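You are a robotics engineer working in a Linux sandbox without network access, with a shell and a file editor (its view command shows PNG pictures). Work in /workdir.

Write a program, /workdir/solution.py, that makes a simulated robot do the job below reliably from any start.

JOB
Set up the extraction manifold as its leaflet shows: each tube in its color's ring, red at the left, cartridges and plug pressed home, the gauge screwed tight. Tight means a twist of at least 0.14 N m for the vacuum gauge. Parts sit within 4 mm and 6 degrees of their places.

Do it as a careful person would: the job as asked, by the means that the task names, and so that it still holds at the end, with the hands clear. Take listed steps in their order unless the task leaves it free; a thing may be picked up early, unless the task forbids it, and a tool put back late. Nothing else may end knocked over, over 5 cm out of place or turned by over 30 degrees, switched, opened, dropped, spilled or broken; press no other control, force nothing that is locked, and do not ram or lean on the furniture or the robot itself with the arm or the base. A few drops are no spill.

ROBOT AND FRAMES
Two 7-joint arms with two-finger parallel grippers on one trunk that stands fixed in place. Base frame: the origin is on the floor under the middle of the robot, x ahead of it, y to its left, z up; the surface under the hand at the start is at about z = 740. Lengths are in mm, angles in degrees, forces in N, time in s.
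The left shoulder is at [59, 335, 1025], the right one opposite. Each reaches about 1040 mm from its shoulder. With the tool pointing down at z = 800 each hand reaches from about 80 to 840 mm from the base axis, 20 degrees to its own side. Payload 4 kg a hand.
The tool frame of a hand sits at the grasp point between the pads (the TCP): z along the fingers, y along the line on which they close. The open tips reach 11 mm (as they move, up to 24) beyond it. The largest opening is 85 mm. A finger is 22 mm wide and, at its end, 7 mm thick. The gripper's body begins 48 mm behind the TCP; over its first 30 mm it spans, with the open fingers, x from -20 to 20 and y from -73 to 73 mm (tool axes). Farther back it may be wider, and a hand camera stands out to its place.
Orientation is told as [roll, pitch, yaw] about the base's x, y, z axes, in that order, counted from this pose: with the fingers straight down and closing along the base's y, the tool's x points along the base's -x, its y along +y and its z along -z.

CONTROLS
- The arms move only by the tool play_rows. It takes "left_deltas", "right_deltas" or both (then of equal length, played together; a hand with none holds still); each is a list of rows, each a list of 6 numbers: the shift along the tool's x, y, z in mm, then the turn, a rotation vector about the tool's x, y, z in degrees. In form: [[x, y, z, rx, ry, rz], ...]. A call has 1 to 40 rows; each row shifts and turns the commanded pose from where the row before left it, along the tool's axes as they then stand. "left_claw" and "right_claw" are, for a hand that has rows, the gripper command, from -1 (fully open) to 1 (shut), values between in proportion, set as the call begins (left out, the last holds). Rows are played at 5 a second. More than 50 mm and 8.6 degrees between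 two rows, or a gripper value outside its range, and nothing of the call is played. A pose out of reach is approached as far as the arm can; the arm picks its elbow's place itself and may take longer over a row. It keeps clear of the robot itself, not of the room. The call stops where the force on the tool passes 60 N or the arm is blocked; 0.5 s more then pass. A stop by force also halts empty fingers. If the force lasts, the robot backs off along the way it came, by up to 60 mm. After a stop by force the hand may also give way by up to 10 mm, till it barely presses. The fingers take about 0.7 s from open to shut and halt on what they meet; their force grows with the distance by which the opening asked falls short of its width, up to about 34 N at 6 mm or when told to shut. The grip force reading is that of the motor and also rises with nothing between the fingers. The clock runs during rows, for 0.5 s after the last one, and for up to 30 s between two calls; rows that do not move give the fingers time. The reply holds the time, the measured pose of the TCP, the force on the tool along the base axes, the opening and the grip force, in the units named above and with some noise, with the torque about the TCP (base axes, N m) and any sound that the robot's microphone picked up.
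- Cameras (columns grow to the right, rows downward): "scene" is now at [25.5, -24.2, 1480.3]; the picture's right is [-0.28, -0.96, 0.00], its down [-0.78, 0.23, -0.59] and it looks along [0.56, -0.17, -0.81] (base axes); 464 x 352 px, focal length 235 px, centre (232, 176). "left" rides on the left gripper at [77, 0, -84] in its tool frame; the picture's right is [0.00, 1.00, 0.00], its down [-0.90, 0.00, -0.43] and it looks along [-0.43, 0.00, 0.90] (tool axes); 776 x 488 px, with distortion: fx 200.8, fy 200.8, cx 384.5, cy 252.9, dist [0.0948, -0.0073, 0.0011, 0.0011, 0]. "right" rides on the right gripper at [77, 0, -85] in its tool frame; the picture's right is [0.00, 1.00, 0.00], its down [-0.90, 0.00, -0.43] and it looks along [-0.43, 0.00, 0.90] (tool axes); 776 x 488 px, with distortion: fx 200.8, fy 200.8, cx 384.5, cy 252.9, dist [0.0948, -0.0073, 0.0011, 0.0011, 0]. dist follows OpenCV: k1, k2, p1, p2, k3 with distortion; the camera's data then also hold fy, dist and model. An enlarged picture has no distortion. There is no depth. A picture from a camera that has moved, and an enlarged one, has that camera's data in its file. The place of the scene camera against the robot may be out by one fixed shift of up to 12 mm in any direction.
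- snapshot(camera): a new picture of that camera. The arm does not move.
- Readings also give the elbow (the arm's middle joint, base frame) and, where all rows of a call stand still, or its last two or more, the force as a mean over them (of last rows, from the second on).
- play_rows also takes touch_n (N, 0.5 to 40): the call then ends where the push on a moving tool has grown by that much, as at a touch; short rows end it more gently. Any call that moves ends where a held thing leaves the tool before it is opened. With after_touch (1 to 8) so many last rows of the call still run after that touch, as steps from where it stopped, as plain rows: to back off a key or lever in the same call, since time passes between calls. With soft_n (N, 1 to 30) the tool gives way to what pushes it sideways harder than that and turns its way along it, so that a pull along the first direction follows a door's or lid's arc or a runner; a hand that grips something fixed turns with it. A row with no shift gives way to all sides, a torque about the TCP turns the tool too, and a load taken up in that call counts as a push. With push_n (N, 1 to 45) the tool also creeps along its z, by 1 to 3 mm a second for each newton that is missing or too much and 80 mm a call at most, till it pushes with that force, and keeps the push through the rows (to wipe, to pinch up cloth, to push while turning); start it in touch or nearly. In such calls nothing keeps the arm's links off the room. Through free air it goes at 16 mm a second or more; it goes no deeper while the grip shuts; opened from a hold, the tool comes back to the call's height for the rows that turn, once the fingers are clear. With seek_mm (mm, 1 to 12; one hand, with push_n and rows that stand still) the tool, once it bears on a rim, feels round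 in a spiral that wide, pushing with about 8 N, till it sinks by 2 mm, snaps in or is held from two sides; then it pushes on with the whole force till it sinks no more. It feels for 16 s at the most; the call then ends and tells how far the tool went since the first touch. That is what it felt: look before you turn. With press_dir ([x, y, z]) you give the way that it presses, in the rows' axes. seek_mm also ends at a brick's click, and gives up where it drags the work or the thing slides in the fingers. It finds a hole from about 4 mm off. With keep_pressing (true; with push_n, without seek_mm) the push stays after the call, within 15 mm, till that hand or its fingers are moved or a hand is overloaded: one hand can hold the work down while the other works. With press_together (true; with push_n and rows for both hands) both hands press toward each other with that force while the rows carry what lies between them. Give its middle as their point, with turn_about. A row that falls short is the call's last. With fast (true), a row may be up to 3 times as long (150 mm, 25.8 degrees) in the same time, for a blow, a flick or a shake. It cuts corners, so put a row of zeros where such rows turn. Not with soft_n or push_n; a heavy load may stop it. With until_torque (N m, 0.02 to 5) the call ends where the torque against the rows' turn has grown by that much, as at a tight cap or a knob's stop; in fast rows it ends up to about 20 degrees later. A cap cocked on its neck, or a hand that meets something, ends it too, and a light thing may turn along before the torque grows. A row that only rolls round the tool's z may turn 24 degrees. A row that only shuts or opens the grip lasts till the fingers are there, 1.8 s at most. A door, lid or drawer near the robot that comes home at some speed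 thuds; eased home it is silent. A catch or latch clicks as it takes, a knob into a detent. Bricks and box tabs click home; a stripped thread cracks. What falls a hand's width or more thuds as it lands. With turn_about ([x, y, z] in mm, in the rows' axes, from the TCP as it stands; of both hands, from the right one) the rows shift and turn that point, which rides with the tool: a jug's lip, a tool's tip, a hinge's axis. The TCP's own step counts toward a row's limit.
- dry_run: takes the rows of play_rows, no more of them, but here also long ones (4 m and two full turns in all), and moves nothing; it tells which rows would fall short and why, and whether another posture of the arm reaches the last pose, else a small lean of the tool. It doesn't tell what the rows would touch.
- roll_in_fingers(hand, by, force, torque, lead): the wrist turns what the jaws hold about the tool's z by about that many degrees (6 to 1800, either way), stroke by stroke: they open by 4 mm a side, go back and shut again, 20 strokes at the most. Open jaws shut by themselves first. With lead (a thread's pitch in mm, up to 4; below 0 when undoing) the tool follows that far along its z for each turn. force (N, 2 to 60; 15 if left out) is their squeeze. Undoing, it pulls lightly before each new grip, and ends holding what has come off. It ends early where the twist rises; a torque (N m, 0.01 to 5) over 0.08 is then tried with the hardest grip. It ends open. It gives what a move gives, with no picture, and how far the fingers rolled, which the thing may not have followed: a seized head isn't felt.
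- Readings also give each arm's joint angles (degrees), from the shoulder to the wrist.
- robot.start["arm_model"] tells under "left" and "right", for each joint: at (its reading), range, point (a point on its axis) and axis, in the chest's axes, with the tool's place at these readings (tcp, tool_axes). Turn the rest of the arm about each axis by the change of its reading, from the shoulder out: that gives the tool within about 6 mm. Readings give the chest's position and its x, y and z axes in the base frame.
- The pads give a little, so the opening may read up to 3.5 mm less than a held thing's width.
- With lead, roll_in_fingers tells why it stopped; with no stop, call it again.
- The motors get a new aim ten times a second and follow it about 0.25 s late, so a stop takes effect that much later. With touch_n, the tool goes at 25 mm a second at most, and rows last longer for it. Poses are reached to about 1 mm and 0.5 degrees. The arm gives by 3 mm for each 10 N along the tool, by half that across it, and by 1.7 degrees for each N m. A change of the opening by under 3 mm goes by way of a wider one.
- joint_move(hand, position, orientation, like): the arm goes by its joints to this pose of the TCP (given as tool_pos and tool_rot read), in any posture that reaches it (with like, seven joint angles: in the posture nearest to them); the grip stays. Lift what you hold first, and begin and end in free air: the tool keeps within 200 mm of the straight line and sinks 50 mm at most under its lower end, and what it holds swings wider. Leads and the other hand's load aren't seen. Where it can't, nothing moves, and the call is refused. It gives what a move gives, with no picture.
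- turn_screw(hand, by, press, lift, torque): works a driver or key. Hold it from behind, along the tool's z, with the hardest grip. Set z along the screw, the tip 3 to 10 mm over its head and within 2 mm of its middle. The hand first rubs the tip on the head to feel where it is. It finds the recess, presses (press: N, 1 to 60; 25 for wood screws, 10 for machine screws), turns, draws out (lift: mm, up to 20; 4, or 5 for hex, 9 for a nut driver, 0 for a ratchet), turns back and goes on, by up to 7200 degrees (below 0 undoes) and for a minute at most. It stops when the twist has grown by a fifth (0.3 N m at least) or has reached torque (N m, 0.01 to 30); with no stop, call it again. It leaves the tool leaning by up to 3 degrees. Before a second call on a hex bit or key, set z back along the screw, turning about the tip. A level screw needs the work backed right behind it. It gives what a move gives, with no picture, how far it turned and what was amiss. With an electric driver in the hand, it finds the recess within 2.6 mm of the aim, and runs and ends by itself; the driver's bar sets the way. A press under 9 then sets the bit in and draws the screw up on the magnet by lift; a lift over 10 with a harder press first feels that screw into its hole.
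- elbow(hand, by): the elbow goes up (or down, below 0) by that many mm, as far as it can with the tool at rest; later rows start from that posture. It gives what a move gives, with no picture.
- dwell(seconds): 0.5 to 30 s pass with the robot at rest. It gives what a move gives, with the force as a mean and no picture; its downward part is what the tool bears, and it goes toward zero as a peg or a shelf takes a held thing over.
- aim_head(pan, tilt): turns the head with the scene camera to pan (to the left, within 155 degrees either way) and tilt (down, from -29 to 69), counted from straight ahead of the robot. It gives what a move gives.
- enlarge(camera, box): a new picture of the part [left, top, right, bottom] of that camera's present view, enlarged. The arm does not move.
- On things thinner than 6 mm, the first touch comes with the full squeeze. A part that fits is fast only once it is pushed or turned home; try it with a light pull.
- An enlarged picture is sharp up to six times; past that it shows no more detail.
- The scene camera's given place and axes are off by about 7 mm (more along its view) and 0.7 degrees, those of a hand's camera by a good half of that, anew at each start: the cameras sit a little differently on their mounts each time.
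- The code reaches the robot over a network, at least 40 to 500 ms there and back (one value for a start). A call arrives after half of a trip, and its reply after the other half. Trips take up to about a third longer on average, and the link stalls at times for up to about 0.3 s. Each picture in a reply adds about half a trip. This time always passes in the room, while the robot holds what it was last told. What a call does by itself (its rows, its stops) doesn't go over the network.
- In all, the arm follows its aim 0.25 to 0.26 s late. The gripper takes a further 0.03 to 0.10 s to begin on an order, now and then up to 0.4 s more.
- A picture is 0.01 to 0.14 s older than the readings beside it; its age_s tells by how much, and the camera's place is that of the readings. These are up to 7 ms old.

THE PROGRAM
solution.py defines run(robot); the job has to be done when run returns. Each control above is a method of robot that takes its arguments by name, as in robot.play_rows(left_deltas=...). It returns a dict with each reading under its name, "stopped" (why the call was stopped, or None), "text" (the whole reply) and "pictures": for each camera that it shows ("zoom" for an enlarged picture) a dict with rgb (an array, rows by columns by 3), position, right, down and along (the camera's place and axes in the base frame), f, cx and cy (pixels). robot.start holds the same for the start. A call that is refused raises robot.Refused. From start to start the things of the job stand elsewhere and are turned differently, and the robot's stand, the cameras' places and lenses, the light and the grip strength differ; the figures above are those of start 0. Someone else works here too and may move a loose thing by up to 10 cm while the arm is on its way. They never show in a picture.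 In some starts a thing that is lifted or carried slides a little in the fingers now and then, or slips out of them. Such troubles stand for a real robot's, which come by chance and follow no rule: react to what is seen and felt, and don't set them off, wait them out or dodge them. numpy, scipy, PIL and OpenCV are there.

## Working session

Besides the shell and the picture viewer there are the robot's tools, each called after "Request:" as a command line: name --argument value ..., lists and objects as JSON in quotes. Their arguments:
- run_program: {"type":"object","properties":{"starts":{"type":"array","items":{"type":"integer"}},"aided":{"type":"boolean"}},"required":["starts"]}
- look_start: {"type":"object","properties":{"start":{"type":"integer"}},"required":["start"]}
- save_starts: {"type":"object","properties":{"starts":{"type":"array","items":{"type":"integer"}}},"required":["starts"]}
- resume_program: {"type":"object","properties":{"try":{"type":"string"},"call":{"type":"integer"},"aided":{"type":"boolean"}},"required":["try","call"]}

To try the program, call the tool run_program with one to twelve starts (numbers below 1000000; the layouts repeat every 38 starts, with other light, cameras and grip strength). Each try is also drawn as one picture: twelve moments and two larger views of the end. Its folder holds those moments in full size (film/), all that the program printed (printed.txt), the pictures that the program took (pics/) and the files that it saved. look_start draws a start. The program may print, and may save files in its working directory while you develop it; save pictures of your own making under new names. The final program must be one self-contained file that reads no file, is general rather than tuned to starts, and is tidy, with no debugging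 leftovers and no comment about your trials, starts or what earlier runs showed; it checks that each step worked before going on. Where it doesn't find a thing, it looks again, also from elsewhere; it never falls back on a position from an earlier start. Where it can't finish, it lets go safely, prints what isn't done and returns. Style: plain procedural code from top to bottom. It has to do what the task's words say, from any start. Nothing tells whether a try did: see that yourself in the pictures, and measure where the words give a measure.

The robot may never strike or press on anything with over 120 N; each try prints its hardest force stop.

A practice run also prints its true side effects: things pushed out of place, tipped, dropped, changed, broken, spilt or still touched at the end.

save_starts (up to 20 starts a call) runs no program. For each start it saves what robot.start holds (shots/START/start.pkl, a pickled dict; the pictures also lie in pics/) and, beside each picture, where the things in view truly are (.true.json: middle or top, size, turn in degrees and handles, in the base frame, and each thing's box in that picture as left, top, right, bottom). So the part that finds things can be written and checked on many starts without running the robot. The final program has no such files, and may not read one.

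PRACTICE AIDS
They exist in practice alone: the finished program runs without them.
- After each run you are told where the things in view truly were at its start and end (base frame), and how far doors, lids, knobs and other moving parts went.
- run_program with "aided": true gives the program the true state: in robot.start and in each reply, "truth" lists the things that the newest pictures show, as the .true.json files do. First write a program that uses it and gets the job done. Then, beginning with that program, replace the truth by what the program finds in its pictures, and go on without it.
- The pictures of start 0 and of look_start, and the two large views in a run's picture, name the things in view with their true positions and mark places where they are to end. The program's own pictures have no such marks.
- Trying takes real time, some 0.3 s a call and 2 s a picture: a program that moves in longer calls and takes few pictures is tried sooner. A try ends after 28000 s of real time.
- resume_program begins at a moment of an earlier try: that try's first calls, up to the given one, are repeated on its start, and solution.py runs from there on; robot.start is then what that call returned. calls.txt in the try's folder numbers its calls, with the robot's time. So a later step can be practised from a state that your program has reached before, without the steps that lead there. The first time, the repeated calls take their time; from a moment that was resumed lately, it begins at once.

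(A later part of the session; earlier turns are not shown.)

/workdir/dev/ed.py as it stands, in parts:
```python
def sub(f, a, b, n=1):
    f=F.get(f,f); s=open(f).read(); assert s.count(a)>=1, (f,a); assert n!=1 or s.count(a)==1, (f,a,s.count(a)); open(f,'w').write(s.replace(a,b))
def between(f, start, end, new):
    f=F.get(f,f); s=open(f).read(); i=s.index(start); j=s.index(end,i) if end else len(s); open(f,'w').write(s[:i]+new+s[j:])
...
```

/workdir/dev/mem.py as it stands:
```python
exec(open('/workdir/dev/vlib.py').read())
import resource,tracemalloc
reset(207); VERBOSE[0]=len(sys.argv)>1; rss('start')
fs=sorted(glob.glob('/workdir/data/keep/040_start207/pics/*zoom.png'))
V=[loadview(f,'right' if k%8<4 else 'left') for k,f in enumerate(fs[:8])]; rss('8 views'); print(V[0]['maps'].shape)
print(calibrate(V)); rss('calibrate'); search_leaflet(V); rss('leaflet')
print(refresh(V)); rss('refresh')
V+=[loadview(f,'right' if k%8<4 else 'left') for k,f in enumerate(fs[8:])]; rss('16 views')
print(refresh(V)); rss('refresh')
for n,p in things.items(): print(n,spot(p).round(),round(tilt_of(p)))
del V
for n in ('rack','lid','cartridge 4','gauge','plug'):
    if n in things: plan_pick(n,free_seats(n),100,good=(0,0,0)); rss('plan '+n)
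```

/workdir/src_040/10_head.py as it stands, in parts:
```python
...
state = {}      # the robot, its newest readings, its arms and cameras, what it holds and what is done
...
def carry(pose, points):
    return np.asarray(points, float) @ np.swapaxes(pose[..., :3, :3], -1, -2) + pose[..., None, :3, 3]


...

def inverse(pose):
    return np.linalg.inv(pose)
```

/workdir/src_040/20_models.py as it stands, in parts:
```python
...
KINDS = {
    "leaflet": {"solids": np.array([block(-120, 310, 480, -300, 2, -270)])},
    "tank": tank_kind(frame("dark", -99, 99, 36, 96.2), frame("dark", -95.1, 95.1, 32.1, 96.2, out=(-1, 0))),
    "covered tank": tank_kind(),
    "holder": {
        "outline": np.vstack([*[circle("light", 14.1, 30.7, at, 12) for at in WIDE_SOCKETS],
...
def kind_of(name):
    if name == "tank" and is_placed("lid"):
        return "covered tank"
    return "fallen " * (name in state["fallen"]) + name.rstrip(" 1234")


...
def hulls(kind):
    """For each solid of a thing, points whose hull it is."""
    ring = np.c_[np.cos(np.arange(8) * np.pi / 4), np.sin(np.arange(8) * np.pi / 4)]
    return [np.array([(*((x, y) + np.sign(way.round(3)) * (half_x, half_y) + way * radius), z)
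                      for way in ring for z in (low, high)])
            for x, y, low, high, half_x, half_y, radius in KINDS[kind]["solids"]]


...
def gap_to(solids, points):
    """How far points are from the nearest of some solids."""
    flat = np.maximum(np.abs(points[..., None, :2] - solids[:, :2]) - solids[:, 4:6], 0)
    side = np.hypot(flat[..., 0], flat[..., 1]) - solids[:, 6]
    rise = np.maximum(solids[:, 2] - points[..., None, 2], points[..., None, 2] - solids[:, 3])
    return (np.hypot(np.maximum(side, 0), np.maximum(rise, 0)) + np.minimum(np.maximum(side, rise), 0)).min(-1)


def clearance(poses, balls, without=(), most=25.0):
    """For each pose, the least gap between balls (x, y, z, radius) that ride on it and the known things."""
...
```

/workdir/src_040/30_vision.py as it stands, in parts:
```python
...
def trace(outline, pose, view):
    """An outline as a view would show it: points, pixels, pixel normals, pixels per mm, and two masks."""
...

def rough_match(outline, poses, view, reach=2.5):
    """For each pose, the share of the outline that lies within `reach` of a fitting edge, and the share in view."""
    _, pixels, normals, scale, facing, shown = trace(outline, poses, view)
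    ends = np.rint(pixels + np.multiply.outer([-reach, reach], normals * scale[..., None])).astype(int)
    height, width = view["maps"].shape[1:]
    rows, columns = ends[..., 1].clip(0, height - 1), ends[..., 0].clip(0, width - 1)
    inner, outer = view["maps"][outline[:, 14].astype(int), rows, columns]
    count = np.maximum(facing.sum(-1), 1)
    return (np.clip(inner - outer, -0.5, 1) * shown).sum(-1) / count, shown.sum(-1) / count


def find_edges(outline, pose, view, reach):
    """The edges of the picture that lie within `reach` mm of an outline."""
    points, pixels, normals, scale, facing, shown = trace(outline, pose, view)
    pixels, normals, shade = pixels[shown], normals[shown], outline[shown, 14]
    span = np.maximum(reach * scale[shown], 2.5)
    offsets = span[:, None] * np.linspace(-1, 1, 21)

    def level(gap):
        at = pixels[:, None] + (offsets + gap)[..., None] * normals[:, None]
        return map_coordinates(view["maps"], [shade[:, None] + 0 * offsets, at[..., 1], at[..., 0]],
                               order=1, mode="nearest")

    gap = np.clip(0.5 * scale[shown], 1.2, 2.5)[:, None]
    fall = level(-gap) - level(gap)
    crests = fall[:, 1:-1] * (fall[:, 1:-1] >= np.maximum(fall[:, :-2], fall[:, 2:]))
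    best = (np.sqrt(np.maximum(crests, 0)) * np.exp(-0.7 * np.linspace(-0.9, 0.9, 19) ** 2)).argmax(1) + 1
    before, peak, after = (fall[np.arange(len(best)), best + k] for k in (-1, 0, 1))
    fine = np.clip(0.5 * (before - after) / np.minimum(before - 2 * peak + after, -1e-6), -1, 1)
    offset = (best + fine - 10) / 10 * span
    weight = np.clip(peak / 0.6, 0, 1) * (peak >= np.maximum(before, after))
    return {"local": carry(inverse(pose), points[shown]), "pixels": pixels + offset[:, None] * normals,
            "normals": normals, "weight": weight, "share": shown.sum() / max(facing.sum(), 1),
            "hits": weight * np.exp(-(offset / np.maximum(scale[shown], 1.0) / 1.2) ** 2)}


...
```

```bash
cd /workdir; cat dev/vlib.py; cat dev/se.py; cat dev/ed.py
```

```text
import sys,glob,json,pickle,time
sys.path.insert(0,'/workdir')
from dev.truth import truth
from PIL import Image
for f in sorted(glob.glob('/workdir/src/*.py')): exec(compile(open(f).read(),f,'exec'))
np.set_printoptions(suppress=True,precision=2,linewidth=200)
VERBOSE=[False]
def log(*a):
    if VERBOSE[0]: print(*a)
def note_fit(*a): pass
def loadview(f,hand):
    d=json.load(open(f[:-4]+'.json')); d['rgb']=np.array(Image.open(f).convert('RGB')); v=new_view(hand,d); v['rgb']=d['rgb']; v['file']=f; v['number']=0; return v
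def survey_views(s): return [loadview(f,'right' if i<4 else 'left') for i,f in enumerate(sorted(glob.glob('/workdir/data/s%d/*.png'%s)))]
class Fake: pass
def reset(s=0):
    r=Fake(); r.start=pickle.load(open('/workdir/shots/%d/start.pkl'%(s%38),'rb')); begin(r)
def overlay(view,items,scale=1,dots=True):
    im=cv2.resize(view['rgb'],None,fx=scale,fy=scale,interpolation=cv2.INTER_CUBIC)
    for kind,pose in items if dots else []:
        e=find_edges(KINDS[kind]['outline'],pose,view,2.0); _,p,_,_,_,sh=trace(KINDS[kind]['outline'],pose,view)
        for u,w in zip(p[sh],e['hits']):
            good=w>.4
            cv2.circle(im,tuple(np.round(((u+.5)*scale-.5)*16).astype(int)),22,(0,255,0) if good else (255,0,255),-1,cv2.LINE_AA,4)
    return im
def patch(view,items,centre,rad,size=260,dots=True):
    px,d,_=project(view,np.array(centre,float)); r=rad*view['f']/d; k=size/(2*r)
    M=np.array([[k,0,size/2-k*px[0]],[0,k,size/2-k*px[1]]]); im=cv2.warpAffine(view['rgb'],M,(size,size),flags=cv2.INTER_CUBIC)
    for kind,pose in items if dots else []:
        e=find_edges(KINDS[kind]['outline'],pose,view,2.0); _,p,_,_,_,sh=trace(KINDS[kind]['outline'],pose,view)
        for u,w in zip(p[sh],e['hits']):
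            good=w>.4
            cv2.circle(im,tuple(np.round((M@np.r_[u,1])*16).astype(int)),20,(0,255,0) if good else (255,0,255),-1,cv2.LINE_AA,4)
    return im
STARTS=[3,6,8,12,15,17,22,26,27,30]
# se.py part nparts [kinds]: search_round on saved surveys; prints per kind the rank of each true thing among guesses / candidates, and its score
exec(open('/workdir/dev/vlib.py').read())
import os
NAMES={'gauge':'vacuum gauge','plug':'vent plug','cartridge':'extraction cartridge',**{c+' tube':c+' collection tube' for c in RING_COLOURS}}
def surveys(part=0,n=1):
    for r in sorted(glob.glob('/workdir/data/surv/*'))[part::n]:
        D=pickle.load(open(r+'/d.pkl','rb')); reset(int(r.split('start')[1])); d=D[-1]
        state['mount']=d['state']['mount']; things.update({k:v for k,v in d['things'].items() if k in LARGE+('leaflet',)})
        V=[]
        for k,x in enumerate(D[:8]):
            h=x['hand']; state['reply']=dict(state['reply']); state['reply'][h+'_tool_pos']=spot(x['tool']); state['reply'][h+'_tool_rot']=Rotation.from_matrix((x['tool']@FINGERS_DOWN)[:3,:3]).as_euler('xyz',degrees=True)
            V.append(past_fingers(loadview(r+'/%d.png'%k,h)))
        T={(t['name'],tuple(t['centre'])):t for x in D[:8] for t in x['truth'] or [] if 'centre' in t}
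        yield os.path.basename(r),V,list(T.values())
def centre(kind,p): return spot(p,z=KINDS[kind]['length']/2)
if __name__=='__main__' and sys.argv[0].endswith('se.py'):
  kinds=sys.argv[3].split(',') if len(sys.argv)>3 else ['gauge','plug','cartridge','red tube','yellow tube']
  rg=resting_guesses
  for name,V,T in surveys(int(sys.argv[1]),int(sys.argv[2])):
    line=name[2:3]+name[-3:]
    for kind in kinds:
        G=[]
        def resting_guesses(k,v):
            g=rg(k,v); G.extend([(-k,*x[1:]) for k,x in enumerate(g)]); return g
        t=time.time(); found=search_round(kind,V); t=time.time()-t; G.sort(key=lambda g:-g[0])
        line+=' | %s %.1fs'%(kind[:3],t)
        true=[x for x in T if x['name']==NAMES[kind]]
        for x in true:
            rank=[-g[0] for k,g in enumerate(G) if norm(centre(kind,g[1])-x['centre'])<14 and abs(tilt_of(g[1])-x['tilt'])<20]
            hit=[k for k,p in enumerate(found) if norm(centre(kind,p)-x['centre'])<5 and abs(tilt_of(p)-x['tilt'])<12]
            line+=' %s:%s'%(rank[1] if rank[1:] else '-', '%.2f'%match(kind,found[hit[0]],V)[0] if hit else 'MISS')
        ghosts=[p for p in found if all(norm(centre(kind,p)-x['centre'])>25 for x in true)]
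        if ghosts: line+=' ghost%.2f'%match(kind,ghosts[0],V)[0]
    print(line,flush=True)
def sub(f, a, b, n=1):
    f=F.get(f,f); s=open(f).read(); assert s.count(a)>=1, (f,a); assert n!=1 or s.count(a)==1, (f,a,s.count(a)); open(f,'w').write(s.replace(a,b))
def between(f, start, end, new):
    f=F.get(f,f); s=open(f).read(); i=s.index(start); j=s.index(end,i) if end else len(s); open(f,'w').write(s[:i]+new+s[j:])
F={k:'/workdir/src/'+v for k,v in dict(H='10_head.py',M='20_models.py',V='30_vision.py',A='40_arm.py',P='50_plan.py',W='60_move.py',J='70_job.py').items()}
```

```bash
cd /workdir; grep -n "def clearance" -A32 src/20_models.py; grep -n "def gap_to" -A14 src/20_models.py; cat src/40_arm.py; cat src/60_move.py
```

```text
252:def clearance(poses, balls, without=(), most=25.0):
253-    """For each pose, the least gap between balls (x, y, z, radius) that ride on it and the known things."""
254-    points = carry(poses, balls[..., :3])
255-    radii = np.broadcast_to(balls[..., 3], points.shape[:-1])
256-    gaps = np.full(radii.shape, most)
257-    for name, pose in things.items():
258-        if name not in without and name != state["held"]:
259-            corners = np.vstack(hulls(kind_of(name)))
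260-            local = carry(inverse(pose), points)
261-            near = np.maximum(corners.min(0) - local, local - corners.max(0)).max(-1) < radii + most
262-            gaps[near] = np.minimum(gaps[near], gap_to(KINDS[kind_of(name)]["solids"], local[near]) - radii[near])
263-    return gaps.min(-1)
264-
265-
266-def spun(kind, poses):
267-    """The poses, each followed by those that the thing's symmetry makes the same."""
268-    turns = SPINS if "length" in KINDS[kind] else SPINS[::12] if kind == "lid" else SPINS[:1]
269-    return (np.reshape(poses, (-1, 1, 4, 4)) @ turns).reshape(-1, 4, 4)
270-
271-
272-def free_seats(name):
273-    """The seats that other things have left for this one, with all its spins."""
274-    kind = kind_of(name)
275-    seats = things[KINDS[kind]["base"]] @ shift(*np.transpose(KINDS[kind]["seats"]))
276-    taken = [spot(things[other]) for other in state["placed"] if other != name and kind_of(other) == kind]
277-    return spun(kind, [seat for seat in seats if all(norm(spot(seat) - at) > 15 for at in taken)])
278-
279-
280-def seat_under(name, pose):
281-    """The seat in which a thing sits if it has this pose, or None."""
282-    kind, base = kind_of(name), KINDS[kind_of(name)].get("base")
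283-    aside, above, lean = (12, 16, 16) if kind == "cartridge" else (5.5, 3.2, 9)
284-    if base in things and (base == "tank" or is_placed(base)):
244:def gap_to(solids, points):
245-    """How far points are from the nearest of some solids."""
246-    flat = np.maximum(np.abs(points[..., None, :2] - solids[:, :2]) - solids[:, 4:6], 0)
247-    side = np.hypot(flat[..., 0], flat[..., 1]) - solids[:, 6]
248-    rise = np.maximum(solids[:, 2] - points[..., None, 2], points[..., None, 2] - solids[:, 3])
249-    return (np.hypot(np.maximum(side, 0), np.maximum(rise, 0)) + np.minimum(np.maximum(side, rise), 0)).min(-1)
250-
251-
252-def clearance(poses, balls, without=(), most=25.0):
253-    """For each pose, the least gap between balls (x, y, z, radius) that ride on it and the known things."""
254-    points = carry(poses, balls[..., :3])
255-    radii = np.broadcast_to(balls[..., 3], points.shape[:-1])
256-    gaps = np.full(radii.shape, most)
257-    for name, pose in things.items():
258-        if name not in without and name != state["held"]:


# ---------------------------------------------------------------- the arms

JOINT_SIGNS = {"left": np.array([-1, 1, 1, 1, 1, 1, 1]), "right": np.array([1, 1, -1, 1, -1, 1, -1])}


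def reading(hand, what):
    return np.array(state["reply"][f"{hand}_{what}"], float)


def tool_pose(hand):
    pose = shift(*reading(hand, "tool_pos"))
    pose[:3, :3] = Rotation.from_euler("xyz", reading(hand, "tool_rot"), degrees=True).as_matrix()
    return pose @ FINGERS_DOWN


def chain(hand, joints):
    """The tool's pose for joint readings."""
    arm = state["arm"][hand]
    q = np.moveaxis(np.asarray(joints, float) * JOINT_SIGNS[hand], -1, 0)
    elbow = shift(*arm["shoulder"]) @ turn("z", q[0]) @ turn("y", q[1]) @ turn("z", q[2]) @ shift(z=arm["upper"])
    wrist = elbow @ turn("y", q[3]) @ turn("z", q[4]) @ shift(z=arm["fore"])
    return wrist @ turn("y", q[5]) @ turn("z", q[6] + arm["roll"]) @ shift(z=arm["hand"])


def learn_arms(start):
    state["arm"] = {}
    for hand in HANDS:
        model = start["arm_model"][hand]
        points = np.array(model["point"]) @ np.array(start["chest axes"]) + start["chest position"]
        arm = state["arm"][hand] = {
            "shoulder": points[1], "upper": norm(points[3] - points[1]), "fore": norm(points[5] - points[3]),
            "hand": norm(np.array(model["tcp"]) - model["point"][5]), "range": np.array(model["range"]), "roll": 0.0}
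        arm["roll"] = yaw_of(inverse(chain(hand, reading(hand, "joint angles"))) @ tool_pose(hand))


def postures(hand, tools):
    """Joint readings for tool poses, for several places of the elbow, with a cost for each."""
    arm = state["arm"][hand]
    side = 1 if hand == "left" else -1
    swing = np.array([-30, -15, 0, 15, 30, 45, 60])
    reach = spot(tools, z=-arm["hand"]) - arm["shoulder"]
    span, ahead = norm(reach), unit(reach)
    a, b = arm["upper"], arm["fore"]
    foot = np.clip((a * a - b * b + span * span) / (2 * span), -a, a)
    top = unit(UP - ahead * ahead[:, 2:])
    out = (np.cos(np.radians(swing))[:, None] * top[:, None]
           + side * np.sin(np.radians(swing))[:, None] * np.cross(top, ahead)[:, None])
    upper = ahead[:, None] * foot[:, None, None] + out * np.sqrt(a * a - foot * foot)[:, None, None]
    axes = along(np.zeros(3), unit(upper))
    fore = np.einsum("nkji,nkj->nki", axes[..., :3, :3], unit(reach[:, None] - upper))
    axes = axes @ along(np.zeros(3), fore)
    rest = np.swapaxes(axes, -1, -2)[..., :3, :3] @ (tools @ turn("z", -arm["roll"]))[:, None, :3, :3]
    q = np.degrees(np.stack([
        np.arctan2(upper[..., 1], upper[..., 0]), np.arccos(np.clip(upper[..., 2] / a, -1, 1)),
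        np.arctan2(fore[..., 1], fore[..., 0]), np.arccos(np.clip(fore[..., 2], -1, 1)),
        np.arctan2(rest[..., 1, 2], rest[..., 0, 2]), np.arccos(np.clip(rest[..., 2, 2], -1, 1)),
        np.arctan2(rest[..., 2, 1], -rest[..., 2, 0])], -1)) * JOINT_SIGNS[hand]
    room = np.minimum(q - arm["range"][:, 0], arm["range"][:, 1] - q)
    room[..., 3] = np.minimum(q[..., 3] - 12, room[..., 3])
    room[..., 5] = np.minimum(q[..., 5] - 18, room[..., 5])
    room[..., [4, 6]] -= 6
    cost = (np.clip(1 - room / 25, 0, None) ** 2).sum(-1) * 3 + ((swing - 10) / 40) ** 2
    cost += (q[..., 0] / 90) ** 4 + (q[..., 2] / 110) ** 4
    elbow, wrist = (arm["shoulder"] + upper)[..., :2], (arm["shoulder"] + reach)[:, None, :2]
    off_trunk = np.minimum(np.minimum(norm(elbow), norm(elbow + wrist) / 2) - 210, norm(wrist) - 260)
    cost += 2 * np.exp(-off_trunk.clip(0) / 30)
    return q, np.where((room.min(-1) > 6) & (upper[..., 2] > 60) & (off_trunk > 0), cost, np.inf)


def solve_arm(hand, stations):
    """The best posture for each run of tool poses (runs, stations, 4, 4): joints at each station, and cost."""
    runs, count = stations.shape[:2]
    q, cost = postures(hand, stations.reshape(-1, 4, 4))
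    q, cost = q.reshape(runs, count, -1, 7), cost.reshape(runs, count, -1).max(1)
    if count > 1:
        cost[np.abs(np.diff(q, axis=1)).max((1, 3)) > 50] = np.inf
    best = cost.argmin(1)
    return q[np.arange(runs), :, best], cost[np.arange(runs), best]


# ---------------------------------------------------------------- moving and looking

PARKING = {"left": (400, 490, 1080), "right": (400, -620, 1080)}
OUTLOOKS = {    # for each hand: where its camera stands, what it looks at, and how it is turned
    "right": [((450, -380, 1160), (590, -400), -30), ((450, -30, 1160), (570, -90), -90),
              ((620, -200, 1160), (570, -150), -180), ((550, -490, 1140), (560, -370), 90)],
    "left": [((420, -90, 1160), (500, -60), 90), ((520, 150, 1160), (680, 140), 30),
             ((620, 10, 1160), (560, 20), 180), ((630, 290, 1120), (660, 130), -90)]}


def note(reply):
    """Keeps a reply's readings and sounds, and notices when the held thing has left the fingers."""
    state["reply"] = reply
    state["calls"] += 1  # dev
    heard = [line for line in reply["text"].splitlines() if line.startswith("heard")]
    state["heard"] += " ".join(heard)
    state["stale"] |= any("thud" in line or "pop" in line for line in heard)
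    if any("pop" in line for line in heard):
        state["fixed"] -= {name for name in ROUND if kind_of(name) in SNAPPING}
    if heard or reply["stopped"]: log("  !", heard, (reply["stopped"] or "")[:110])  # dev
    if state["held"]:
        name, hand = state["held"], state["hand"]
        things[name] = tool_pose(hand) @ state["grip"]
        if reading(hand, "gripper_width") < 0.6 * state["width"]:
            state["held"] = None
            del things[name]
            set_fingers(hand, 40)
            raise lost(f"the {name} has slipped out of the fingers")
    return reply


def play(hand, rows, claw=None, **options):
    options[hand + "_deltas"] = [[float(value) for value in row] for row in rows]
    if claw is not None:
        options[hand + "_claw"] = float(claw)
    reply = state["robot"].play_rows(**options)
    state["reply"] = reply
    if reply["stopped"] or "push_n" in options or "until_torque" in options:
        state["aim"][hand] = tool_pose(hand)
    return note(reply)


def follow(hand, poses, **options):
    """Plays a row for each pose."""
    rows = [step_between(a, b) for a, b in zip([state["aim"][hand], *poses], poses)]
    state["aim"][hand] = poses[-1]
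    return play(hand, rows, **options)


def glide(hand, pose, stride=25, **options):
    start = state["aim"][hand]
    step = step_between(start, pose)
    count = int(min(max(norm(step[:3]) / stride, norm(step[3:]) / 6), 39)) + 1
    return follow(hand, [start @ nudge(step * (k + 1) / count) for k in range(count)], **options)


def set_fingers(hand, width):
    """Opens the fingers to a width, or shuts them with their whole force at 0."""
    play(hand, [np.zeros(6)], claw=np.clip((42.3 - width) / 43, -1, 1) if width else 1)


def swing(hand, pose, joints):
    """Moves by the joints; a path that bows far from the straight line, or is refused, is taken in halves."""
    start = reading(hand, "joint angles")
    path = chain(hand, np.linspace(start, joints, 13))
    points = spot(path)
    bow, sag = norm(points - np.linspace(points[0], points[-1], 13)).max(), min(points[[0, -1], 2]) - points[:, 2].min()
    if bow > 150 or sag > 30 or not try_joint_move(hand, pose, joints):
        if np.abs(joints - start).max() < 20:
            glide(hand, pose, touch_n=8)
        else:
            swing(hand, path[6], (start + joints) / 2)
            if np.abs(joints - reading(hand, "joint angles")).max() > 0.8 * np.abs(joints - start).max():
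                raise Setback("the arm cannot get there")
            swing(hand, pose, joints)
    if np.abs(reading(hand, "joint angles") - joints).max() > 15: log("posture", reading(hand, "joint angles"), joints)  # dev
    if norm(step_between(tool_pose(hand), pose)) > 8:
        log("HELD UP", step_between(tool_pose(hand), pose), spot(pose), start, joints, state["reply"]["text"])  # dev
        raise lost("the arm was held up on its way")


def try_joint_move(hand, pose, joints):
    angles = Rotation.from_matrix((pose @ FINGERS_DOWN)[:3, :3]).as_euler("xyz", degrees=True)
    try:
        state["reply"] = state["robot"].joint_move(hand=hand, position=spot(pose).tolist(),
                                                   orientation=angles.tolist(), like=joints.tolist())
    except state["robot"].Refused:
        log("REFUSED", hand, reading(hand, "joint angles"), joints, spot(pose))  # dev
        return False
    state["aim"][hand] = tool_pose(hand) if state["reply"]["stopped"] else pose
    note(state["reply"])
    return True


def travel(hand, pose, joints):
    route = plan_route(hand, (pose, joints))
    if not route:
        glide(hand, shift(z=50) @ tool_pose(hand), touch_n=3)
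        raise Setback("there is no clear way for the hand")
    for stop in route:
        swing(hand, *stop)


def park(hand):
    if norm(spot(tool_pose(hand)) - PARKING[hand]) > 30:
        poses = shift(*PARKING[hand]) @ SPINS @ FINGERS_DOWN
        travel(hand, *nearest_posture(hand, poses, reading(hand, "joint angles")))


def other_than(hand):
    return HANDS[1 - HANDS.index(hand)]


def look(hand, point, radius):
    """An enlarged view of what lies within a radius of a point."""
    lens, camera = state["lens"][hand]
    local = carry(inverse(tool_pose(hand) @ camera), [point])[0]
    half = np.clip(lens["f"] * radius / local[2], 70, 250) * np.array([1, 0.63])
    centre = np.clip(local[:2] / local[2] * lens["f"] + (lens["cx"], lens["cy"]), half,
                     np.array(lens["rgb"].shape[1::-1]) - half)
    box = np.r_[centre - half, centre + half].astype(int).tolist()
    state["calls"] += 1  # dev
    view = new_view(hand, state["robot"].enlarge(camera=hand, box=box)["pictures"]["zoom"])
    view["number"] = state["calls"]; dump(view)  # dev
    return view


def fingers_of(hand):
    """For each finger, points whose hull it is."""
    balls = hand_balls(reading(hand, "gripper_width"))[:2 * len(FINGER), None]
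    skin = balls[..., :3] + balls[..., 3:] * np.vstack([np.eye(3), -np.eye(3)])
    return list(carry(tool_pose(hand), skin.reshape(2, -1, 3)))


def past_fingers(view):
    """The view without what the fingers and the held thing hide."""
    bodies = fingers_of(view["hand"])
    if state["held"] and view["hand"] == state["hand"]:
        bodies += [carry(things[state["held"]], hull) for hull in hulls(kind_of(state["held"]))]
    return covered(view, bodies)


def side_views(points, tools, radius):
    """The free hand's view of the held thing and its goal, if it can get one."""
    hand = other_than(state["hand"])
    goal = plan_side_view(hand, points, tools)
    if not goal:
        return []
    try:
        travel(hand, *goal)
    except Setback:
        if not state["held"]:
            raise
        park(hand)
        return []
    log("side view %.2f" % abs(unit(spot(goal[0] @ state["lens"][hand][1]) - points[0]) @ tools[0][:3, 1]), spot(goal[0]), "tilt %.0f" % (180 - tilt_of(goal[0])))  # dev
    view = past_fingers(look(hand, np.mean(points, 0), radius))
    nearer = [name for name in state["placed"] if "cartridge" in name
              and project(view, spot(things[name], z=40))[1] < project(view, points[0])[1]]
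    bodies = [carry(things[name], hull) for name in nearer for hull in hulls("cartridge")]
    return [covered(view, bodies + fingers_of(state["hand"]))]


def look_from(hand, eye, target, yaw):
    """Brings a hand's camera to a place and returns its view of a point on the bench; no view if out of reach."""
    sight = unit(np.subtract(target, eye))
    camera = nudge(np.r_[eye, Rotation.align_vectors([sight], [-UP])[0].as_rotvec(degrees=True)])
    turns = np.array([0, -20, 20, -50, 50, -90, 90])
    poses = camera @ turn("z", yaw + turns) @ FINGERS_DOWN @ turn("y", 8) @ shift(-77, 0, 85)
    goal = nearest_posture(hand, poses, reading(hand, "joint angles"), np.abs(turns) / 8)
    if not goal:
        return []
    travel(hand, *goal)
    return [past_fingers(look(hand, target, 1.05 * norm(np.subtract(target, eye))))]


def survey():
    """Looks over the bench with the free hands; while a thing is missing, again from further round."""
    views = []
    for spread in (0, 1):
        for hand in ("right", "left") if state["hand"] == "right" else HANDS:
            if not (state["held"] and hand == state["hand"]):
                park(other_than(hand))
                for eye, target, yaw in OUTLOOKS[hand]:
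                    out = spread * np.r_[np.subtract(target, (560, -70)), 0]
                    views += look_from(hand, eye + 0.3 * out - spread * np.array([50, 0, 30]),
                                       (*target, TABLE + 20) + 0.7 * out, yaw)
        if not state["calibrated"]:
            state["calibrated"] = calibrate(views)
            search_leaflet(views)
        missing = refresh(views)
        log("survey", spread, "missing", missing, *["\n  %s %s %.0f %.0f" % (name, spot(pose), tilt_of(pose), yaw_of(pose)) for name, pose in things.items()])  # dev
        if not missing:
            break
    state["stale"] = False
```

```bash
cd /workdir; cat src/70_job.py
```

```text
# ---------------------------------------------------------------- handling the parts

TIGHT = 0.19    # N m: the twist that the gauge needs, and a margin for the noise of the reading
NEW_LOOK = 0.4  # how much a new look counts against all earlier ones, for a thing that has stayed in its place
PATIENCE = 14   # tries in a row that bring no part to its seat
STEPS = [["rack"], *[[name] for name in ROUND[:4]], ["lid"], list(ROUND[4:8]), ["plug"], ["gauge"]]


def close_look(hand, name):
    point, radius = (spot(things[name], z=40), 190) if name in LARGE else (middle(kind_of(name), things[name]), 105)
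    return past_fingers(look(hand, point, radius))


def come_to(hand, name, tool, joints, opening):
    """Brings the open fingers round a thing, after a last look at it, and returns the tool's pose there."""
    park(other_than(hand))
    state["hand"] = hand
    travel(hand, tool @ shift(z=-BACK), joints)
    set_fingers(hand, opening)
    before = things[name]
    if track(name, [close_look(hand, name)]) > 4.5:
        raise lost(f"the {name} has moved")
    tool = things[name] @ inverse(before) @ tool
    if not glide(hand, tool @ shift(z=-20), touch_n=4)["stopped"]:
        glide(hand, tool, 2, touch_n=4)
    miss = step_between(tool, tool_pose(hand))
    log("at", name, miss, reading(hand, "force"), "opening", opening)  # dev
    if norm(miss[:3]) > 3.5:
        back_off(hand)
        raise lost(f"the way to the {name} is blocked")
    if state["reply"]["stopped"]:
        glide(hand, tool_pose(hand) @ shift(z=-0.8))
    return tool


def back_off(hand):
    glide(hand, state["aim"][hand] @ shift(z=-25), 5)
    glide(hand, state["aim"][hand] @ shift(z=25 - BACK))


def take_hold(hand, name, width, opening):
    set_fingers(hand, 0)
    log("grip", reading(hand, "gripper_width"), reading(hand, "grasp_force"), reading(hand, "force"))  # dev
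    if abs(reading(hand, "gripper_width") - width + 0.5) > 4:
        set_fingers(hand, max(opening, reading(hand, "gripper_width") + GAP))
        back_off(hand)
        if name in ROUND and not is_placed(name):
            state["missed"].append(things.pop(name))
        raise lost(f"the fingers did not get hold of the {name}")


def grasp(plan):
    name, hand, width = plan["name"], plan["hand"], plan["width"]
    log("PICK", name, hand, "cost %.1f" % plan["cost"], "w", width, "tilt %.0f" % (180 - tilt_of(plan["tool"])), "part", spot(things[name]), "pitch %.0f" % np.degrees(np.arctan2(*((inverse(plan["tool"]) @ things[name])[[0, 2], 2] * (1, -1)))))  # dev
    opening = roomy_opening(name, plan["tool"], width)
    tool = come_to(hand, name, plan["tool"], plan["joints"], opening)
    take_hold(hand, name, width, opening)
    grip = inverse(tool @ nudge(step_between(tool, tool_pose(hand)) * (1, 0, 1, 0, 1, 0))) @ things[name]
    off_centre = spot(grip, z=KINDS[kind_of(name)].get("length", 0) / 2)[1] * (name not in state["fallen"])
    state.update(held=name, width=width, grip=shift(y=-off_centre) @ grip, misses=0)
    state["doubted"].discard(name)


def lift(height):
    """Raises the held thing straight up, and further while it is still among others."""
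    hand = state["hand"]
    glide(hand, shift(z=height) @ state["aim"][hand], 6)
    corners = np.vstack(hulls(kind_of(state["held"])))
    if clearance(things[state["held"]], np.c_[corners, np.zeros(len(corners))]) < 6:
        glide(hand, shift(z=50) @ state["aim"][hand], 10)


def bring_over(place, joints, base, rise):
    """Brings the held thing over a place, by way of a look at its base and at the grip; returns the tool's goal."""
    name, hand = state["held"], state["hand"]
    park(other_than(hand))
    over = shift(z=rise) @ place @ inverse(state["grip"])
    target = spot(place, z=KINDS[kind_of(name)]["mouth"])
    travel(hand, *plan_peek(hand, over, joints, target, 110 if name in LARGE else 45))
    eye, load = spot(tool_pose(hand) @ state["lens"][hand][1]), middle(kind_of(name), things[name])
    beside = side_views([load, target], [tool_pose(hand), over, place @ inverse(state["grip"])],
                        260 if name in LARGE else 170)
    view = look(hand, eye + 100 * unit(unit(load - eye) + unit(target - eye)), 110)
    slid = track_held([view, *beside], tool_pose(hand))
    things[name] = tool_pose(hand) @ state["grip"]
    if base:
        before = things[base]
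        if track(base, [past_fingers(view), *beside]) > 5:
            raise Setback(f"the {base} has moved")
        relocate(base, before @ nudge(NEW_LOOK * step_between(before, things[base])))
        place = things[base] @ inverse(before) @ place
    if slid is None and name not in state["doubted"]:
        state["doubted"].add(name)
        raise Setback(f"the {name} does not show in the fingers")
    if slid and slid > (14 if name in LARGE else 6):
        raise Setback(f"the {name} has slid in the fingers")
    tool = place @ inverse(state["grip"])
    glide(hand, shift(z=rise) @ tool)
    return tool


def short_of(tool):
    return spot(tool_pose(state["hand"]))[2] - spot(tool)[2]


def lower(tool, mouth):
    """Lowers the held thing, slowly where it enters and where it lands, and says whether it has touched."""
    hand = state["hand"]
    if short_of(tool) < mouth + 14 or not glide(hand, shift(z=mouth + 12) @ tool, touch_n=4)["stopped"]:
        heights = np.r_[np.arange(mouth + 11, mouth - 5, -1.4), np.arange(mouth - 6, 5, -20), np.arange(5, -5, -1.2)]
        heights = heights[(heights == np.minimum.accumulate(heights)) & (heights > -5) & (heights < short_of(tool))]
        follow(hand, shift(z=heights) @ tool, touch_n=2.5)
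    log("lowered %.1f" % short_of(tool), "off", (spot(tool_pose(hand)) - spot(tool))[:2], reading(hand, "force"), bool(state["reply"]["stopped"]))  # dev
    return bool(state["reply"]["stopped"])


def press(tool, force):
    """Presses the held thing down till it bears with this force, but no further than the arm gives at its seat."""
    follow(state["hand"], shift(z=np.arange(short_of(tool) - 0.7, -0.5 * force, -0.7)) @ tool, touch_n=force)
    log("pressed %.1f" % short_of(tool), reading(state["hand"], "force"), bool(state["reply"]["stopped"]))  # dev


def seek_hole(tool):
    """Feels round on the rim on which the held thing stands; returns the tool's goal over where it has come to be."""
    hand = state["hand"]
    play(hand, np.zeros((10, 6)), push_n=9, seek_mm=3, press_dir=(-tool_pose(hand)[2, :3]).tolist())
    log("sought %.1f" % short_of(tool), (spot(tool_pose(hand)) - spot(tool))[:2], reading(hand, "force"))  # dev
    if reading(hand, "force")[2] > 3:
        glide(hand, shift(z=0.2 * reading(hand, "force")[2]) @ state["aim"][hand])
    return shift(z=-short_of(tool)) @ tool_pose(hand)


def feel_in(tool, mouth, slack):
    """Lowers the held thing into a hole. It yields to a push from the side; from a flat rim it tries all round."""
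    hand = state["hand"]
    offset, centre, deepest = np.zeros(3), np.zeros(3), np.inf
    for heading in yaw_of(tool_pose(hand)) + np.resize([0, 180, 90, 270, 45, 225, 135, 315], 13):
        lower(shift(*offset) @ tool, mouth)
        if not slack <= short_of(tool) < mouth + 6:
            break
        if short_of(tool) < deepest - 2:
            centre, deepest = offset, short_of(tool)
        push, stride = reading(hand, "force") * (1, 1, 0), 2.2 if deepest > mouth - 2.5 else 1.3
        offset = offset + 1.3 * unit(push) if norm(push) > 1.4 else centre + spot(turn("z", heading), stride)
        glide(hand, shift(z=8) @ state["aim"][hand], 4)
    return short_of(tool) < slack


def thread_in(tool, mouth, slack):
    """Lowers the held thing into a shallow port; where it may have landed on the rim, feels for the hole."""
    if not lower(tool, mouth) or short_of(tool) > mouth + 5:
        return False
    landing = short_of(tool)
    return landing > -4 and (landing < slack or -4 < short_of(seek_hole(tool)) < max(slack, landing - 2))


def snap_in(tool, mouth, slack):
    """Lowers the held thing into its port and presses till it snaps; on the rim, it feels for the hole."""
    state["heard"] = ""
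    if lower(tool, mouth) and -4 < short_of(tool) < mouth + 5 or "snap" in state["heard"]:
        press(tool, 12)
        if "snap" not in state["heard"] and short_of(tool) > slack + 1:
            tool = seek_hole(tool)
        if "snap" not in state["heard"] and -slack - 0.5 < short_of(tool) < mouth - 1:
            press(tool, 17)
    note(state["robot"].dwell(seconds=0.5))
    return "snap" in state["heard"]


def mean_load(hand):
    """The force on a hand at rest and the torque, as means of several readings."""
    loads = []
    for _ in range(6):
        note(state["robot"].dwell(seconds=0.5))
        loads.append((reading(hand, "force"), reading(hand, "torque")))
    return np.mean(loads, 0)


def sticks_in_lid():
    """Whether the held cartridge, raised a little, takes the lid along; if so, both are set back."""
    hand, tool = state["hand"], tool_pose(state["hand"])
    glide(hand, shift(z=7) @ tool, 2)
    weight = -mean_load(hand)[0][2]
    log("weight %.2f" % weight)  # dev
    if weight > 0.8:
        glide(hand, shift(z=-2) @ tool, 1, touch_n=4)
    return weight > 0.8


def withdraw(tool, mouth, rise):
    """Takes the held thing back by the way it came: up to the rim, across to where it landed, and away."""
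    hand, height = state["hand"], max(short_of(tool), mouth) + 1
    glide(hand, shift(z=height - short_of(tool)) @ tool_pose(hand), 4)
    glide(hand, shift(z=height) @ tool, 2)
    lift(max(rise - height, 10))


def let_go(pose):
    name, hand = state["held"], state["hand"]
    state["held"], things[name] = None, pose
    set_fingers(hand, roomy_opening(name, tool_pose(hand), state["width"]))
    back_off(hand)


def confirm(name):
    """Looks whether a thing that has been let go sits in its seat."""
    kind, seat, view = kind_of(name), things[name], close_look(state["hand"], name)
    pose = fit(kind, seat, [view], np.array([3, 3, 2, 1.5, 1.5, 2] if name in LARGE else [0.7, 0.7, 1, 1, 1, 0.1]))
    score = match(kind, pose, [view])[0]
    log("confirm", name, "%.2f %.2f" % match(kind, pose, [view]), step_between(seat, pose), view["number"])  # dev
    note_fit(view, name, pose)  # dev
    if score < 0.65 or seat_under(name, pose) is None:
        raise lost(f"the {name} may not sit in its place")
    note_seated(name, shift(*spot(pose)[:2], spot(seat)[2]) @ turn("z", yaw_of(pose)) if name in LARGE else seat)


def seat_held():
    """Puts the held thing into a free seat; returns False if this grip reaches none."""
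    name = state["held"]
    kind, seats = KINDS[kind_of(name)], free_seats(name)
    k, joints = plan_put(seats, kind["rise"])
    if k is None:
        return False
    tool = bring_over(seats[k], joints, kind["base"], kind["rise"])
    put_in = snap_in if kind_of(name) in SNAPPING else thread_in if name == "gauge" else feel_in
    home = put_in(tool, kind["mouth"], kind["slack"])
    if not home and not (kind["base"] == "lid" and short_of(tool) < kind["mouth"] - 3 and sticks_in_lid()):
        withdraw(tool, kind["mouth"], kind["rise"])
        state["misses"] += 1
        raise Setback(f"the {name} does not go in")
    let_go(tool @ state["grip"] if home else things[name])
    if put_in is snap_in:
        note_seated(name, things[name])
        state["fixed"].update([name] * home)
    else:
        confirm(name)
    return True


def press_home(name):
    """Takes a fresh grip on a part that stands in its port, and presses it down as far as it goes."""
    plan = plan_pick(name, free_seats(name), 0)
    if plan["cost"] == np.inf:
        raise lost(f"no grip reaches the {name}")
    grasp(plan)
    press(shift(z=-KINDS[kind_of(name)]["mouth"]) @ tool_pose(plan["hand"]), 17)
    borne = state["reply"]["stopped"] or reading(plan["hand"], "force")[2] > 12
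    let_go(things[name])
    if not borne:
        raise lost(f"the {name} does not sit in its port")
    note_seated(name, things[name])
    state["fixed"].add(name)


def set_down(places, onward):
    """Puts the held thing down to wait."""
    name = state["held"]
    base = "holder" if "tube" in name and "holder" in things else None
    k, joints = plan_put(places, 60, onward)
    if k is None and name in ROUND:
        base, (places, falls) = None, makeshift_places(name)
        k, joints = plan_put(places, 60, falls / 3)
    if k is None:
        raise Setback(f"there is no room to put the {name} down")
    tool = bring_over(places[k], joints, base, 100 if base else 60)
    if not (feel_in(tool, 27, 6) if base else feel_in(tool, 10, 16)):
        lift(60)
        raise lost(f"something is in the way of the {name}")
    let_go(settled(kind_of(name), tool @ state["grip"]) if name in ROUND else tool @ state["grip"])
    state["stale"] |= name in state["fallen"]


def leaning_on(name):
    """A loose round part that rests on this thing, or None."""
    for other in ROUND:
        if name in LARGE and other in things and not is_placed(other) and tilt_of(things[other]) > 15:
            balls = spine(kind_of(other))
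            points = carry(inverse(things[name]) @ things[other], balls[:, :3])
            if ((gap_to(KINDS[name]["solids"], points) < balls[:, 3] + 2.5) & (points[:, 2] > 24)).any():
                return other
    return None


def choose_pick(names):
    """The pick that takes one of some like things to its seat, or else to where it can be gripped better."""
    other = leaning_on(names[0])
    if other:
        plan = plan_pick(other, spun(kind_of(other), resting_places(other)), 60)
        if plan["cost"] < np.inf:
            return plan
    plan = min((plan_pick(name, free_seats(name), KINDS[kind_of(name)]["rise"]) for name in names), key=cost_of)
    for name in names:
        if plan["cost"] == np.inf:
            places, onward = waiting_places(name)
            plan = plan_pick(name, places, 60, onward)
    if plan["cost"] == np.inf:
        raise lost(f"no grip reaches the {kind_of(names[0])}")
    return plan


def advance(names):
    """Takes one of some like things a step further."""
    known = [name for name in names if name in things]
    if not known or "tank" not in things:
        raise lost(f"the {'tank' if known else kind_of(names[0])} is not in sight")
    if not state["held"]:
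        if any(map(is_placed, known)):
            return press_home(next(filter(is_placed, known)))
        grasp(choose_pick(known))
        lift(45)
    name = state["held"]
    if name not in names:
        set_down(spun(kind_of(name), resting_places(name)), 0)
    elif state["misses"] >= 3 or not seat_held():
        set_down(*waiting_places(name))


def twist_on(hand, point):
    """The torque about the upright through a point."""
    force, torque = mean_load(hand)
    return torque[2] + np.cross((spot(tool_pose(hand)) - point) / 1000, force)[2]


def plan_strokes():
    """The hand, its pose where a stroke on the gauge begins, the joints behind that, and the stroke's angle."""
    heading, pitch = grid(np.arange(0, 360, 10), (0, -8, 8, -16, 16, -26, 26))
    centre = shift(*spot(things["gauge"], z=27)) @ turn("z", yaw_of(things["tank"]))
    tools = centre @ turn("z", heading) @ turn("y", pitch) @ FINGERS_DOWN @ shift(z=4 - finger_reach(40))
    room = crowding("gauge", tools, np.full(len(tools), 48 - GAP), 0).reshape(36, -1)
    plans = []
    for hand, angle in itertools.product(HANDS, (60, 40, 20)):
        turned = [centre @ turn("z", -angle * part) @ inverse(centre) @ tools for part in (0.5, 1)]
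        joints, costs = solve_arm(hand, np.stack([tools @ shift(z=-BACK), tools, *turned], 1))
        costs += np.max([np.roll(room, k, 0) for k in range(angle // 10 + 1)], 0).ravel()
        costs += (pitch / 12) ** 2 + 160 / angle + 0.5 * (hand != state["hand"])
        plans.append((costs.min(), hand, tools[costs.argmin()], joints[costs.argmin(), 0], angle))
    cost, *plan = min(plans, key=lambda plan: plan[0])
    log("STROKES cost %.1f" % cost, plan[0], plan[3], "tilt %.0f" % (180 - tilt_of(plan[1])))  # dev
    if cost == np.inf:
        raise lost("no hand can turn the gauge")
    return plan


def tighten():
    """Screws the gauge in, stroke by stroke; once it is snug, in small steps till the twist is measured as tight."""
    hand, tool, joints, angle = plan_strokes()
    tool = come_to(hand, "gauge", tool, joints, 48)
    axis = shift(*spot(things["gauge"]))
    tool, twists, screwed, snug = inverse(axis) @ tool, [0.0], 0, False

    def stroke(degrees):
        return axis @ shift(z=-min((screwed + degrees) * 0.004, 4.2)) @ turn("z", -degrees) @ tool

    def give_way():
        axis[:3, 3] += reading(hand, "force") * (0.08, 0.08, 0.15)

    while screwed < 1800 and state["tight"] is None:
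        take_hold(hand, "gauge", 40, 48)
        state["fixed"].add("gauge")
        give_way()
        turned = 0
        if not snug:
            snug = follow(hand, [stroke(k * angle / 10) for k in range(1, 11)], until_torque=0.13)["stopped"]
            turned = -yaw_of(tool_pose(hand) @ inverse(tool))
            log("stroke", reading(hand, "force"), reading(hand, "torque").round(2).tolist(), spot(tool_pose(hand)) - spot(stroke(turned)))  # dev
            if snug:
                axis[:3, 3] += spot(tool_pose(hand)) - spot(stroke(turned))
            give_way()
        while snug and turned < angle - 2 and state["tight"] is None:
            turned += 3
            glide(hand, stroke(turned))
            twists.append(twist_on(hand, spot(axis)))
            log("twist %.0f %.3f" % (screwed + turned, twists[-1]), reading(hand, "force"))  # dev
            give_way()
            snug = max(twists[-2:]) > 0.05 or len(twists) % 4
            if twists[-1] >= TIGHT or min(twists[-8:]) >= 0.16:
                state["tight"] = twists[-1]
        set_fingers(hand, 48)
        screwed += turned
        if state["tight"] is None:
            glide(hand, stroke(0))
    back_off(hand)
    state["stale"] = True
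    if state["tight"] is None:
        state["fixed"].discard("gauge")
        raise Setback("the gauge's thread does not take")


def leave():
    """Puts down whatever is still held, and takes both hands out of the way."""
    for _ in range(3):
        try:
            if state["held"]:
                set_down(spun(kind_of(state["held"]), resting_places(state["held"])), 0)
            for hand in (state["hand"], *HANDS):
                park(hand)
            return
        except (Setback, state["robot"].Refused):
            state["attempt"] += 1
    if state["held"]:
        glide(state["hand"], shift(z=-350) @ tool_pose(state["hand"]), touch_n=3)
        let_go(things[state["held"]])


def begin(robot):
    things.clear()
    things["leaflet"] = shift(900, 500, TABLE) @ turn("y", -60)
    state.update(robot=robot, reply=robot.start, held=None, hand="right", placed={}, fixed=set(), missed=[],
                 fallen=set(), doubted=set(), stale=True, calibrated=False, heard="", attempt=0, tight=None,
                 chance=np.random.default_rng(0))
    state["calls"] = 0  # dev
    state["aim"] = {hand: tool_pose(hand) for hand in HANDS}
    state["mount"] = {hand: np.eye(4) for hand in HANDS}
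    state["lens"] = {}
    for hand in HANDS:
        lens = robot.start["pictures"][hand]
        state["lens"][hand] = (lens, inverse(tool_pose(hand)) @ new_view(hand, lens)["camera"])
    learn_arms(robot.start)


def run(robot):
    begin(robot)
    most_placed = 0
    while state["attempt"] < PATIENCE:
        try:
            if state["stale"]:
                survey()
            steps = [[name for name in names if not is_done(name)] for names in STEPS]
            if any(steps):
                state["tight"] = state["tight"] if is_placed("gauge") else None
                advance(next(names for names in steps if names))
            elif state["tight"] is None:
                tighten()
            else:
                break
        except Setback as setback:
            print(f"Trying again: {setback}.")
            log("SETBACK", setback)  # dev
        except robot.Refused as refusal:
            print(f"Trying again after a refused call: {refusal}")
            log("SETBACK REFUSED", refusal)  # dev
            state.update(stale=True, aim={hand: tool_pose(hand) for hand in HANDS})
        state["attempt"] += 1
        if len(state["placed"]) > most_placed:
            most_placed, state["attempt"] = len(state["placed"]), 0
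            state["doubted"].clear()
    leave()
    undone = [f"the {name} in its place" for names in STEPS for name in names if not is_done(name)]
    undone += ["the gauge screwed tight"] * (state["tight"] is None)
    if undone:
        print("Not done:", ", ".join(undone) + ".")
    else:
        print(f"The manifold is set up; the gauge is tight at {state['tight']:.2f} N m.")
```

```bash
cd /workdir; export OMP_NUM_THREADS=1 OPENBLAS_NUM_THREADS=1; cat > /tmp/e1.py <<'EOF'
exec(open('/workdir/dev/ed.py').read())
sub('H','''def inverse(pose):
    return np.linalg.inv(pose)
''','''def inverse(pose):
    return np.linalg.inv(pose)


def lots(poses, points):
    """Slices through a row of poses, short enough that so many points on each pose take little memory."""
    size = 40000 // points + 1
    return [slice(k, k + size) for k in range(0, len(poses), size)]
''')
between('V','def rough_match','def find_edges','''def rough_match(outline, poses, view, reach=2.5):
    """For each pose, the share of the outline that lies within `reach` of a fitting edge, and the share in view."""
    shape, poses = poses.shape[:-2], poses.reshape(-1, 4, 4)
    shares, (height, width) = np.zeros((2, len(poses))), view["hidden"].shape
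    for lot in lots(poses, len(outline)):
        _, pixels, normals, scale, facing, shown = trace(outline, poses[lot], view)
        ends = np.rint(pixels + np.multiply.outer([-reach, reach], normals * scale[..., None])).astype(int)
        rows, columns = ends[..., 1].clip(0, height - 1), ends[..., 0].clip(0, width - 1)
        inner, outer = view["maps"][outline[:, 14].astype(int), rows, columns]
        shares[:, lot] = np.sum([np.clip(inner - outer, -0.5, 1) * shown, shown], -1) / np.maximum(facing.sum(-1), 1)
    return shares.reshape(2, *shape)


''')
between('M','def clearance','def spun','''def clearance(poses, balls, without=(), most=25.0):
    """For each pose, the least gap between balls (x, y, z, radius) that ride on it and the known things."""
    shape, count = poses.shape[:-2], balls.shape[-2]
    poses, balls = poses.reshape(-1, 4, 4), np.broadcast_to(balls, (*shape, count, 4)).reshape(-1, count, 4)
    gaps = np.full((len(poses), count), most)
    for lot in lots(poses, count):
        points, radii = carry(poses[lot], balls[lot, :, :3]), balls[lot, :, 3]
        for name in (name for name in things if name not in without and name != state["held"]):
            corners, solids = np.vstack(hulls(kind_of(name))), KINDS[kind_of(name)]["solids"]
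            local = carry(inverse(things[name]), points)
            near = np.maximum(corners.min(0) - local, local - corners.max(0)).max(-1) < radii + most
            gaps[lot][near] = np.minimum(gaps[lot][near], gap_to(solids, local[near]) - radii[near])
    return gaps.min(-1).reshape(shape)


''')
EOF
python /tmp/e1.py; grep -n "clearance(" src/*.py; grep -n "def hulls" -B2 -A12 src/20_models.py; python dev/mem.py
```

```text
src/20_models.py:252:def clearance(poses, balls, without=(), most=25.0):
src/30_vision.py:251:    return clearance(poses, np.r_[middle(kind, np.eye(4)), 0][None])
src/30_vision.py:449:            if names and room > (1 if kind == "plug" else 3) and clearance(pose, spine(kind), LARGE) > -6:
src/50_plan.py:104:        gaps[left] = np.minimum(gaps[left], clearance(poses, hand_balls(widths[left] + opening), [name]))
src/50_plan.py:114:    room = np.minimum(clearance(poses, balls, [name]), height_over_table(poses, balls) + 3).min(0)
src/50_plan.py:181:    room = clearance(patches, np.c_[ring, np.full(len(ring), 15)], [name]).clip(-30, 10)
src/50_plan.py:191:        return sockets[clearance(sockets, np.array([[0, 0, 50, 0]]), [name]) > 12]
src/50_plan.py:256:    gaps = np.minimum(clearance(path, balls, most=40.0), height_over_table(path, balls) * 0.3)
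src/50_plan.py:293:    room = np.min([clearance(shift(*(part * (spot(over) - spot(peeks))).T) @ peeks, hand_and_load(hand))
src/50_plan.py:314:    free = (apart > 70) & (own_side > 220) & (clearance(poses, mine, most=60.0) > 50)
src/50_plan.py:319:        costs += weight * (clearance(sights, np.array([(0, 0, z, 0) for z in range(30, 200, 12)])) < 8)
src/70_job.py:71:    if clearance(things[state["held"]], np.c_[corners, np.zeros(len(corners))]) < 6:
228-
229-
230:def hulls(kind):
231-    """For each solid of a thing, points whose hull it is."""
232-    ring = np.c_[np.cos(np.arange(8) * np.pi / 4), np.sin(np.arange(8) * np.pi / 4)]
233-    return [np.array([(*((x, y) + np.sign(way.round(3)) * (half_x, half_y) + way * radius), z)
234-                      for way in ring for z in (low, high)])
235-            for x, y, low, high, half_x, half_y, radius in KINDS[kind]["solids"]]
236-
237-
238-def spine(kind):
239-    """Balls (x, y, z, radius) along the axis of a round part."""
240-    return np.array([(0, 0, z, radius) for *_, low, high, _, _, radius in KINDS[kind]["solids"]
241-                     for z in np.arange(low + 1, high, 4)])
242-
start peak 152 MB now 91 cpu 1
8 views peak 257 MB now 258 cpu 2
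(10, 487, 776)
True
calibrate peak 259 MB now 260 cpu 5
leaflet peak 260 MB now 260 cpu 5
['gauge']
refresh peak 282 MB now 282 cpu 18
16 views peak 430 MB now 430 cpu 19
[]
refresh peak 430 MB now 430 cpu 34
leaflet [ 780. -120.  744.] 60
tank [ 442. -102.  740.] 0
holder [609.  74. 740.] 0
rack [ 466. -305.  740.] 0
lid [ 670. -114.  740.] 0
red tube [605.  98. 745.] 0
green tube [649.  98. 745.] 0
blue tube [561.  98. 745.] 0
cartridge 1 [690.  40. 754.] 93
cartridge 2 [560.  52. 745.] 4
cartridge 3 [579.  35. 747.] 88
cartridge 4 [364.   3. 747.] 87
plug [733.  -1. 739.] 0
yellow tube [517.  98. 745.] 0
gauge [729. 101. 760.] 93
plan rack peak 430 MB now 401 cpu 34
plan lid peak 430 MB now 401 cpu 34
plan cartridge 4 peak 822 MB now 401 cpu 38
plan gauge peak 822 MB now 401 cpu 42
plan plug peak 822 MB now 401 cpu 64
```

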